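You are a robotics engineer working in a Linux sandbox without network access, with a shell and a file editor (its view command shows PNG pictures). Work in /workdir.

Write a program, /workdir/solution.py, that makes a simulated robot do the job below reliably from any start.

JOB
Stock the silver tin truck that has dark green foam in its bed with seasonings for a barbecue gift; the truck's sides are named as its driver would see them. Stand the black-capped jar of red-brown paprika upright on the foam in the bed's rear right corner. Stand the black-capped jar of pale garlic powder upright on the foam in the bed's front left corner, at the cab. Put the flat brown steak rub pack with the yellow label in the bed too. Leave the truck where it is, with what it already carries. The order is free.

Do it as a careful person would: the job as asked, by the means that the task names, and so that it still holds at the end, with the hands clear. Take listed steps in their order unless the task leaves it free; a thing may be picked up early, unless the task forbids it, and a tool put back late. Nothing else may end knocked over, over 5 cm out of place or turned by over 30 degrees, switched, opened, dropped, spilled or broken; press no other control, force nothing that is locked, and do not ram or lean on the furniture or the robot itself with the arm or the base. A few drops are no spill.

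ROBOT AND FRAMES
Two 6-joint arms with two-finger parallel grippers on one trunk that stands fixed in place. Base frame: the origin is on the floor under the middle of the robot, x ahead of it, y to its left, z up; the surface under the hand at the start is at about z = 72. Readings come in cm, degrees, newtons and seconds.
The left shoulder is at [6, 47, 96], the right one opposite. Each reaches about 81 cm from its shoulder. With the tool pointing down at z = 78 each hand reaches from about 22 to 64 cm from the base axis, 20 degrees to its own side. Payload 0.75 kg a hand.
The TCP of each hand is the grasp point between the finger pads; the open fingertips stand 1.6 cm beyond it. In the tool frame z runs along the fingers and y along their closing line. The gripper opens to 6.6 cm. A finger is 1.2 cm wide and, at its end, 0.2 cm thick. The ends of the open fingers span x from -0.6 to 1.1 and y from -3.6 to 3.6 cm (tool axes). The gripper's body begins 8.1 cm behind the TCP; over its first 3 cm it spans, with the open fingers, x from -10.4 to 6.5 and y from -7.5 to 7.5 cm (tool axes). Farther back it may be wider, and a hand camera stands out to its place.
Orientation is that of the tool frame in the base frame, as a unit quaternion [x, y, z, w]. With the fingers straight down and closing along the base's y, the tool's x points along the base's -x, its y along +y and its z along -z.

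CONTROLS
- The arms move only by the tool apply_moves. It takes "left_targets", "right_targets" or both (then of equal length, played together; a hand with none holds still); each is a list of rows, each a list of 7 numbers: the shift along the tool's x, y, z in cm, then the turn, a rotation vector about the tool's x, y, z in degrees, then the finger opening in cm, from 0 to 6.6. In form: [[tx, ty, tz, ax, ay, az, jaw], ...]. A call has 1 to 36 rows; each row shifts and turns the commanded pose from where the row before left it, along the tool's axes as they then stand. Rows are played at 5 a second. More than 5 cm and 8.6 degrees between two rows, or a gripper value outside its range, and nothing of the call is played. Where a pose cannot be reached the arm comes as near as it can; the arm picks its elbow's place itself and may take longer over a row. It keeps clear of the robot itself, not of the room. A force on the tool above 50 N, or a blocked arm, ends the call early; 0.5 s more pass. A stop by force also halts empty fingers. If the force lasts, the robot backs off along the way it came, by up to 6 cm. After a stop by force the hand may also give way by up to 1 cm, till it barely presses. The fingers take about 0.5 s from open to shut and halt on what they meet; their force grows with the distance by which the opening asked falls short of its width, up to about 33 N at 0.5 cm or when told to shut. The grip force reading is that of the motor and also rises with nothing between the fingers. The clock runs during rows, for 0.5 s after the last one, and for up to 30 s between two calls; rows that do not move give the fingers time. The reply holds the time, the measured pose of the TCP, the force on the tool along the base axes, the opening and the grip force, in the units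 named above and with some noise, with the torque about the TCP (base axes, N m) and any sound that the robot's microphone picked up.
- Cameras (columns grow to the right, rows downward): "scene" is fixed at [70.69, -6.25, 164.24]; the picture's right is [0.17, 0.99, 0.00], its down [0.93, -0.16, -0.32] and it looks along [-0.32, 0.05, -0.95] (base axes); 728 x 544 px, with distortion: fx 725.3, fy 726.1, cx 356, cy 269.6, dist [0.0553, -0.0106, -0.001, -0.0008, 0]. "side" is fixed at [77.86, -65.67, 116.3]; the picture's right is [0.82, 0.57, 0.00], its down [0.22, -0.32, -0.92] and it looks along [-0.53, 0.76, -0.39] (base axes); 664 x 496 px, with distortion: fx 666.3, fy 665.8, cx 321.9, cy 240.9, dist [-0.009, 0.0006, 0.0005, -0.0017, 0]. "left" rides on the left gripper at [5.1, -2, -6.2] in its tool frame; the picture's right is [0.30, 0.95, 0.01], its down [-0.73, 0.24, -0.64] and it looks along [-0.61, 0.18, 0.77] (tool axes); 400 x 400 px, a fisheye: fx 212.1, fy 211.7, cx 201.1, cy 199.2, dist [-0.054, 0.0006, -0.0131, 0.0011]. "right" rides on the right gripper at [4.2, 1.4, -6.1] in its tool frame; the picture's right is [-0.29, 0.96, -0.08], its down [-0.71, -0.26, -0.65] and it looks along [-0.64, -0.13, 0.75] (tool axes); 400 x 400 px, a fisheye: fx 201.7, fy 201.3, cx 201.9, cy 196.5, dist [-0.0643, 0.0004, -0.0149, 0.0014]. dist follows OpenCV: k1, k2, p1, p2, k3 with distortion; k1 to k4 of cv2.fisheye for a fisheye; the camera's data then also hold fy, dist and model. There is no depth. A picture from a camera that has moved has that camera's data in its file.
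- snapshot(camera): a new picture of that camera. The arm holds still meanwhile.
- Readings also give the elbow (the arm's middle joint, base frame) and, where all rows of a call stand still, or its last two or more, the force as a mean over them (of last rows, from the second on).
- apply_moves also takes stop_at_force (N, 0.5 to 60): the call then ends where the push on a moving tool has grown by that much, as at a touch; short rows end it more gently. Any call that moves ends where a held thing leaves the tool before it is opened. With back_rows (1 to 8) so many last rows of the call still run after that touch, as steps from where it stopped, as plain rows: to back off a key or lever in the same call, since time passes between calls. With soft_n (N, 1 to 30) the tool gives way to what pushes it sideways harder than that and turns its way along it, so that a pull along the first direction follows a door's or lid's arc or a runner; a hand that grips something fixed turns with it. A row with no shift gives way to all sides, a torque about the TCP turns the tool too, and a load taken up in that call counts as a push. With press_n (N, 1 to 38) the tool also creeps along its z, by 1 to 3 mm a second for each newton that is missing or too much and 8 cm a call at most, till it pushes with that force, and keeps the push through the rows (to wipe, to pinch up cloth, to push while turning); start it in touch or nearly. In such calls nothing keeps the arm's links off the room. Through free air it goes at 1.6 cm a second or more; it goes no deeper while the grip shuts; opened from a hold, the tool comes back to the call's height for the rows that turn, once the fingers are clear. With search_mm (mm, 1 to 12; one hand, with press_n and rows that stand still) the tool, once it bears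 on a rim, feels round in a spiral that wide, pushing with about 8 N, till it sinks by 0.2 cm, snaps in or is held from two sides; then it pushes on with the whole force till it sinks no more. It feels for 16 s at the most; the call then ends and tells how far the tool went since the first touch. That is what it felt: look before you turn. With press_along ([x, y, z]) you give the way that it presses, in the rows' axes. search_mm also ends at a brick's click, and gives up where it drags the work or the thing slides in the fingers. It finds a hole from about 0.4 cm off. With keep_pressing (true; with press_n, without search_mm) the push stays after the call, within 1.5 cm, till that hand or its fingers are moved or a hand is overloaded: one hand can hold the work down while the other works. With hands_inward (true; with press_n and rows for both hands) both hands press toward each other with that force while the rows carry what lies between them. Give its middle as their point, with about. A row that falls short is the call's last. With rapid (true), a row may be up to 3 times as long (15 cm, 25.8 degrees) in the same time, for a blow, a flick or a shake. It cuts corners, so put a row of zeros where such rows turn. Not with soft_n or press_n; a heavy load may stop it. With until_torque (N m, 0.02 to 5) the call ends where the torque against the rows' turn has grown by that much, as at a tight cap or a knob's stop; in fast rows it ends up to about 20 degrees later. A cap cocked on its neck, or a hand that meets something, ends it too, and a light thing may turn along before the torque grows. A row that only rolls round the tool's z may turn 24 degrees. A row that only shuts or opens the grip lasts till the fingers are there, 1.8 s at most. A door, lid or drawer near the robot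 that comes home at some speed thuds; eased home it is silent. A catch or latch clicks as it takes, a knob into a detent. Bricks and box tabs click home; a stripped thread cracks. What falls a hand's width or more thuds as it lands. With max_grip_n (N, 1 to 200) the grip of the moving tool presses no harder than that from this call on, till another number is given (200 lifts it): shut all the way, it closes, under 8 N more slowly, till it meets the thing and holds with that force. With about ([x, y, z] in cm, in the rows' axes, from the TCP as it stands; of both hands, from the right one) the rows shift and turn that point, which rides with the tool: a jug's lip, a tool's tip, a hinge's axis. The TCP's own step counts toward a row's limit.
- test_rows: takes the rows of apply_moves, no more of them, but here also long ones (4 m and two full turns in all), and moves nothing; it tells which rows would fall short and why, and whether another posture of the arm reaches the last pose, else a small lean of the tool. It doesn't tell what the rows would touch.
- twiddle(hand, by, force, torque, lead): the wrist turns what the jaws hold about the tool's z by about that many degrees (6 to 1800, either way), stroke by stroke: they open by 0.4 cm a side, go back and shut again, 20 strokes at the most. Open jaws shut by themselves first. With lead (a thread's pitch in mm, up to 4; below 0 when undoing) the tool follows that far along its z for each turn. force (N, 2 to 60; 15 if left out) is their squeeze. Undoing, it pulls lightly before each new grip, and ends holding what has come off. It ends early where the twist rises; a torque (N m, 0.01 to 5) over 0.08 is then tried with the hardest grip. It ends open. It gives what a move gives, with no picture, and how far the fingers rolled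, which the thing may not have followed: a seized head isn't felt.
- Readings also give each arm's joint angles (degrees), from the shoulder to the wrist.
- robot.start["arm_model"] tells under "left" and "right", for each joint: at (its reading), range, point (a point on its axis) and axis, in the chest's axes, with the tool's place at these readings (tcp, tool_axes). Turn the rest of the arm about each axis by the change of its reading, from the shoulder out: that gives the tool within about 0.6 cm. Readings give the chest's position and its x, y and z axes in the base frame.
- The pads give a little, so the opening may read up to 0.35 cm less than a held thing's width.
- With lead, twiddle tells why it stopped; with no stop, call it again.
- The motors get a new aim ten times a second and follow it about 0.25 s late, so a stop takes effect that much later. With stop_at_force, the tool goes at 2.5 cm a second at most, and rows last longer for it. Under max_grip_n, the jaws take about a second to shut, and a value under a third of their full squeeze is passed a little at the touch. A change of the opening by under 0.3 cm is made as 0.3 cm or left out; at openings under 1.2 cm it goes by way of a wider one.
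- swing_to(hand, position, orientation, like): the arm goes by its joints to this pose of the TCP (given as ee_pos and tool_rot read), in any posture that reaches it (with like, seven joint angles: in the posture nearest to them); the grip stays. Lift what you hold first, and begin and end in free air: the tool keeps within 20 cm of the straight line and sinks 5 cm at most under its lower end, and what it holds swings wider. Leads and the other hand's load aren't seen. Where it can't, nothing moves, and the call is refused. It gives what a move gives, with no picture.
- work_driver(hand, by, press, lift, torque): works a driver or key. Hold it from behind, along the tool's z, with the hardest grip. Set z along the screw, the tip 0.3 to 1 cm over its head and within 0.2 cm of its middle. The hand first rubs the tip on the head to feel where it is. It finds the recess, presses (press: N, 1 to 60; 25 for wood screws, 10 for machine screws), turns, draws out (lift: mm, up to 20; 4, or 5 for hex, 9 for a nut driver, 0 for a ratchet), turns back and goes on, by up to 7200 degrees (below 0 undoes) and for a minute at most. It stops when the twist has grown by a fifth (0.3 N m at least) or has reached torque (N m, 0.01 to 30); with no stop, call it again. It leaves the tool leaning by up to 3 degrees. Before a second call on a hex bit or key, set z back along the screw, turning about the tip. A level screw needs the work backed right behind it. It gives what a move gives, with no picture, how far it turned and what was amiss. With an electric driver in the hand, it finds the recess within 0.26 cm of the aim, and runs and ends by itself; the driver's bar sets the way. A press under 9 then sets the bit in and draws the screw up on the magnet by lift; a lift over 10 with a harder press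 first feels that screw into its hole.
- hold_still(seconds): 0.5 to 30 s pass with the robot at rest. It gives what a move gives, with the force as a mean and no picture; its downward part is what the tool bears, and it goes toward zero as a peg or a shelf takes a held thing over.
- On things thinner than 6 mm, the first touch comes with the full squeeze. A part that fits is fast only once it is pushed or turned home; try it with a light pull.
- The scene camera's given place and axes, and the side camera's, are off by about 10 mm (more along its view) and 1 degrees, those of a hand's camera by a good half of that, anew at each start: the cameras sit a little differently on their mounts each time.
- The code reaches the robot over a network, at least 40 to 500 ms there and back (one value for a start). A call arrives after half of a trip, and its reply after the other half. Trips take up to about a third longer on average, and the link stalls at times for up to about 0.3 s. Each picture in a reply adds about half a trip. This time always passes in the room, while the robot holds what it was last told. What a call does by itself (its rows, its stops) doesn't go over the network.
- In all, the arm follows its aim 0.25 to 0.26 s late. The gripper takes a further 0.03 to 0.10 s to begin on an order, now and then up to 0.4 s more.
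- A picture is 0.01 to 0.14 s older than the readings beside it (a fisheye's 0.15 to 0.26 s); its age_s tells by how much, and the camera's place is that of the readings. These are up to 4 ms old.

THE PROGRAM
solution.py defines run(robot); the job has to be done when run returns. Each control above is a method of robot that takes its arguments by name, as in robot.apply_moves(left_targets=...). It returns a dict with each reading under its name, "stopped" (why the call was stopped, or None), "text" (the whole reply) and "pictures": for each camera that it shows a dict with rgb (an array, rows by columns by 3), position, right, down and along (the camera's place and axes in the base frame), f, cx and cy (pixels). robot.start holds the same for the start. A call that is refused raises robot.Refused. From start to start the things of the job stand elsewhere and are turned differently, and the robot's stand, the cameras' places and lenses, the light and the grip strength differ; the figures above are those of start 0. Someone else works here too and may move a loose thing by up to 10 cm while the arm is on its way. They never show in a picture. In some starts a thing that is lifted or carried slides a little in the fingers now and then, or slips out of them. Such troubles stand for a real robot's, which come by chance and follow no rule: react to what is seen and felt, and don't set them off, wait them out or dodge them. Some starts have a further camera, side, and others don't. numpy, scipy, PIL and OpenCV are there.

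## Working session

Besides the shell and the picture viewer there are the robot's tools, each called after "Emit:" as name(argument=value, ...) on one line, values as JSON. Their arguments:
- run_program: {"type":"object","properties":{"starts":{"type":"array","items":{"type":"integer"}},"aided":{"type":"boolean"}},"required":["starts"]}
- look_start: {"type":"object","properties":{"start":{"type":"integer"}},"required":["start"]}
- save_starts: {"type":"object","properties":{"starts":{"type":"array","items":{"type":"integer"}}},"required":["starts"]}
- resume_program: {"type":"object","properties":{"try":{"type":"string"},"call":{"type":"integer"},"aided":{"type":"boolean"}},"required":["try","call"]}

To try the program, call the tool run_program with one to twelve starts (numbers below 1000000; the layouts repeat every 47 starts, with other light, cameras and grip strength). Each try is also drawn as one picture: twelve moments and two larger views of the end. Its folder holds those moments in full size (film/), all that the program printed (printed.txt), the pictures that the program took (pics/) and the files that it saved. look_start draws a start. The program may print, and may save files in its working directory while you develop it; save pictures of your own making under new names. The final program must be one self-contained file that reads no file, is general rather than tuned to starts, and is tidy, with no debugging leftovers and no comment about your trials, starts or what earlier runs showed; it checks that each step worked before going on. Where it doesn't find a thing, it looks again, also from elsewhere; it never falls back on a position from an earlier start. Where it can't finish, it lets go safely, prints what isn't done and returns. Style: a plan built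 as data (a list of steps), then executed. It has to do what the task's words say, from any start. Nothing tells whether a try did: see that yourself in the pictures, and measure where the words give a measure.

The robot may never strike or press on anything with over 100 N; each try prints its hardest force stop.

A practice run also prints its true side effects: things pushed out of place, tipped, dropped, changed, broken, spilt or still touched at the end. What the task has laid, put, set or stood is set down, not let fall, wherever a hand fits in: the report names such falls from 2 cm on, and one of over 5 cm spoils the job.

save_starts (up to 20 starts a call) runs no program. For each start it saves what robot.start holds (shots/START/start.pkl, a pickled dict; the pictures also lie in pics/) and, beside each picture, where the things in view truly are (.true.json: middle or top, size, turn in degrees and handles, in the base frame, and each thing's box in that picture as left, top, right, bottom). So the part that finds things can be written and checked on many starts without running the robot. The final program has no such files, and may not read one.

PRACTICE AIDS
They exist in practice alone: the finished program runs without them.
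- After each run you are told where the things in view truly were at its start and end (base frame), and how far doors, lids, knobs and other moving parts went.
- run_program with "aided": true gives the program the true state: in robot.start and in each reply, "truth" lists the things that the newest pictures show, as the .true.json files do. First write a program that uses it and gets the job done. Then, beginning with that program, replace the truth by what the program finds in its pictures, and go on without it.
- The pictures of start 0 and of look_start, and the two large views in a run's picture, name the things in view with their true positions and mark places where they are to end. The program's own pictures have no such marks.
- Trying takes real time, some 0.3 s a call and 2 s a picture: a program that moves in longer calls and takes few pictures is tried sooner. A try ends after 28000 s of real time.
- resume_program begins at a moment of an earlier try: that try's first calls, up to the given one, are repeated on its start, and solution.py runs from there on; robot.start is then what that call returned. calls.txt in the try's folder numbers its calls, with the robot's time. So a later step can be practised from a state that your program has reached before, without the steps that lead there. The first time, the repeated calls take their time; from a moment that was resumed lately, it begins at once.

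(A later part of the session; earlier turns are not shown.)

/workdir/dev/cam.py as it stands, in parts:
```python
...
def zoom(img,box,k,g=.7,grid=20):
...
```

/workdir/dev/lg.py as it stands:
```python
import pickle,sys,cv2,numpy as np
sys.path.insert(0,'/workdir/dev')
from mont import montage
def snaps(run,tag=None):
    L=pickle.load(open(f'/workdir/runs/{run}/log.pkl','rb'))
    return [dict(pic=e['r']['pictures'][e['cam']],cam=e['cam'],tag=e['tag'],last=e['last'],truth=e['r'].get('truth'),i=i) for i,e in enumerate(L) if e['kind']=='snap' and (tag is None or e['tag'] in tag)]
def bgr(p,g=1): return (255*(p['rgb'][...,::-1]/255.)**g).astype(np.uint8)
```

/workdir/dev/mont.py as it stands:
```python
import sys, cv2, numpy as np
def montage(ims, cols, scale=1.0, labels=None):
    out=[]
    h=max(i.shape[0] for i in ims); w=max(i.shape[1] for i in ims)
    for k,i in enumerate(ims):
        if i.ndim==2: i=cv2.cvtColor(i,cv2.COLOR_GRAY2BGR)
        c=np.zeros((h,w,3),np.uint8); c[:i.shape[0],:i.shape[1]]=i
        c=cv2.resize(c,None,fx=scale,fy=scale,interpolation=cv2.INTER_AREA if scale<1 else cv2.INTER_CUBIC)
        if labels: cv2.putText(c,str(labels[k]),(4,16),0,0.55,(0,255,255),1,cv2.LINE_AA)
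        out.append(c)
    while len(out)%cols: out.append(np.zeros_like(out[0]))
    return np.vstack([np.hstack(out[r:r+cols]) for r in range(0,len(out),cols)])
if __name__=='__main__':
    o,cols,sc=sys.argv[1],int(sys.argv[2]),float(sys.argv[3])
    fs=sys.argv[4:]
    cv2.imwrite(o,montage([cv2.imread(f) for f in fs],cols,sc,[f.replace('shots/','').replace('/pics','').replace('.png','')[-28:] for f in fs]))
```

View /workdir/view/m1.png

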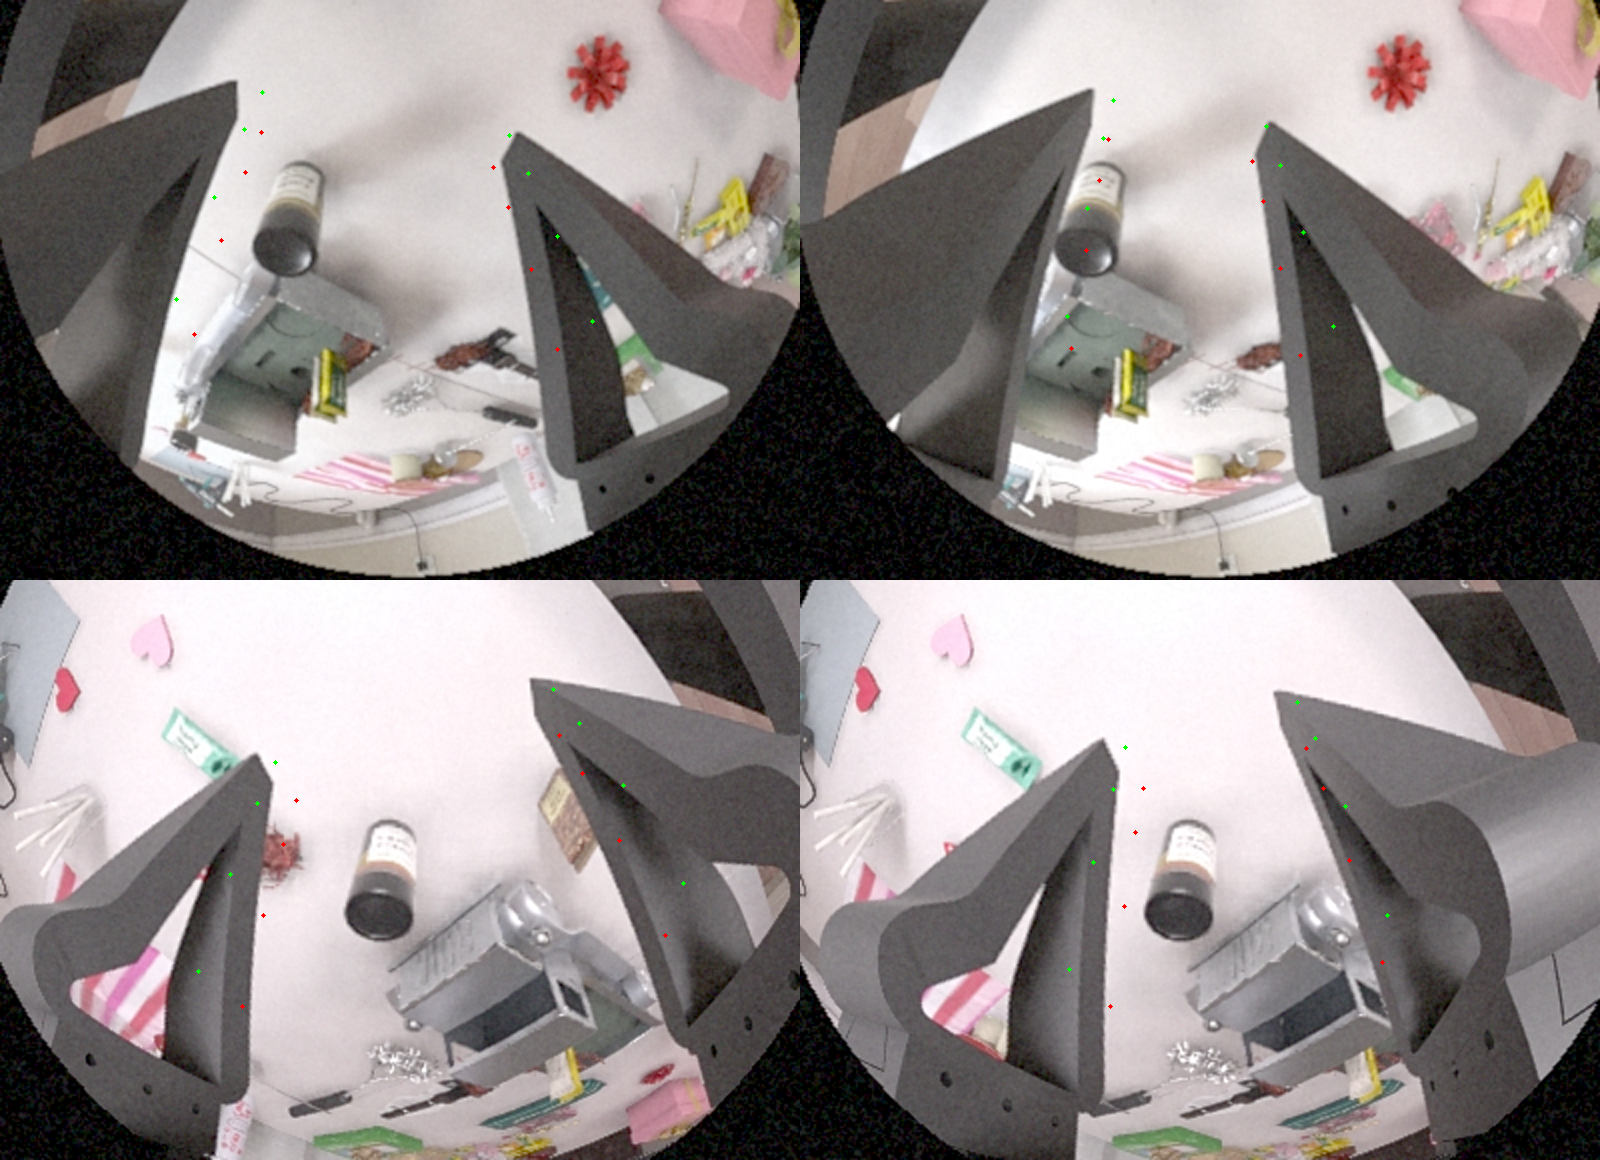

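View /workdir/view/m2.png

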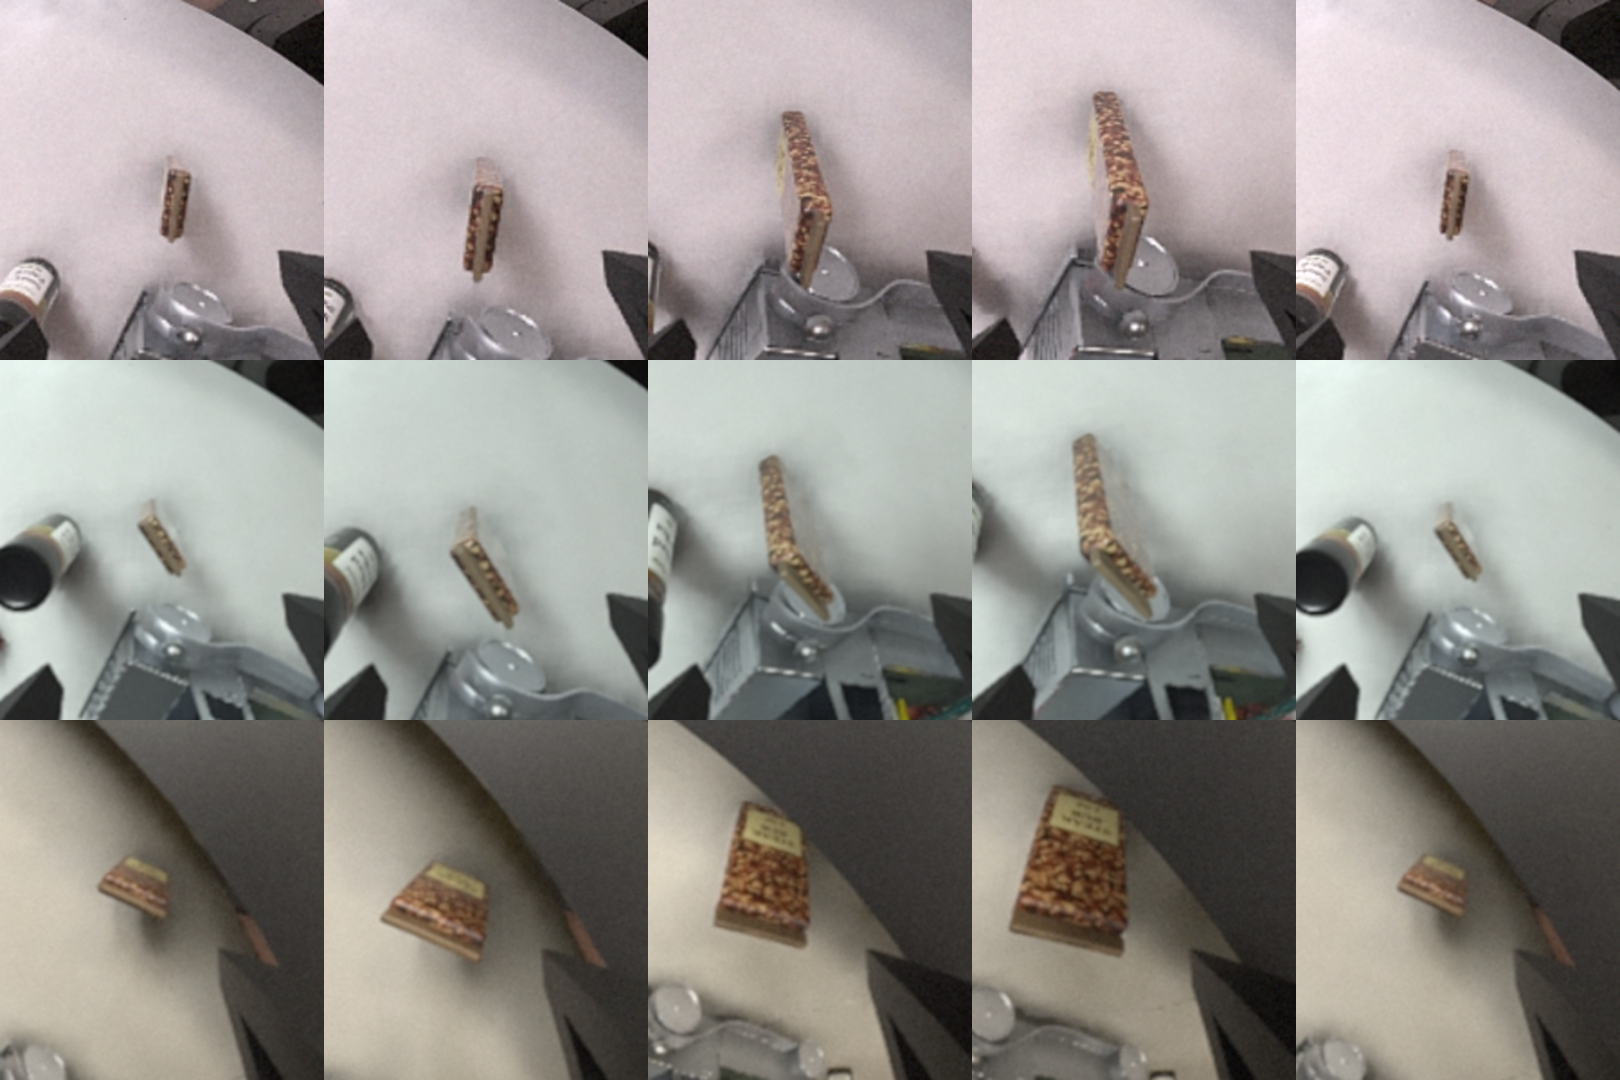

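```bash
cd /workdir && cat > dev/v1.py <<'E'
import sys; sys.path.insert(0,'dev')
from lg import *
from cam import *
ims=[]
for r,ks in(('004_start3',(2,19)),('004_start8',(5,15))):
    S=snaps(r,['truck'])
    for k in ks: ims.append(zoom(S[k]['pic']['rgb'],(60,0,350,190),3,.55,0)[::-1,::-1].copy())
cv2.imwrite('view/m1.png',montage(ims,2))
E
python3 dev/v1.py
```

```text
(no output)
```

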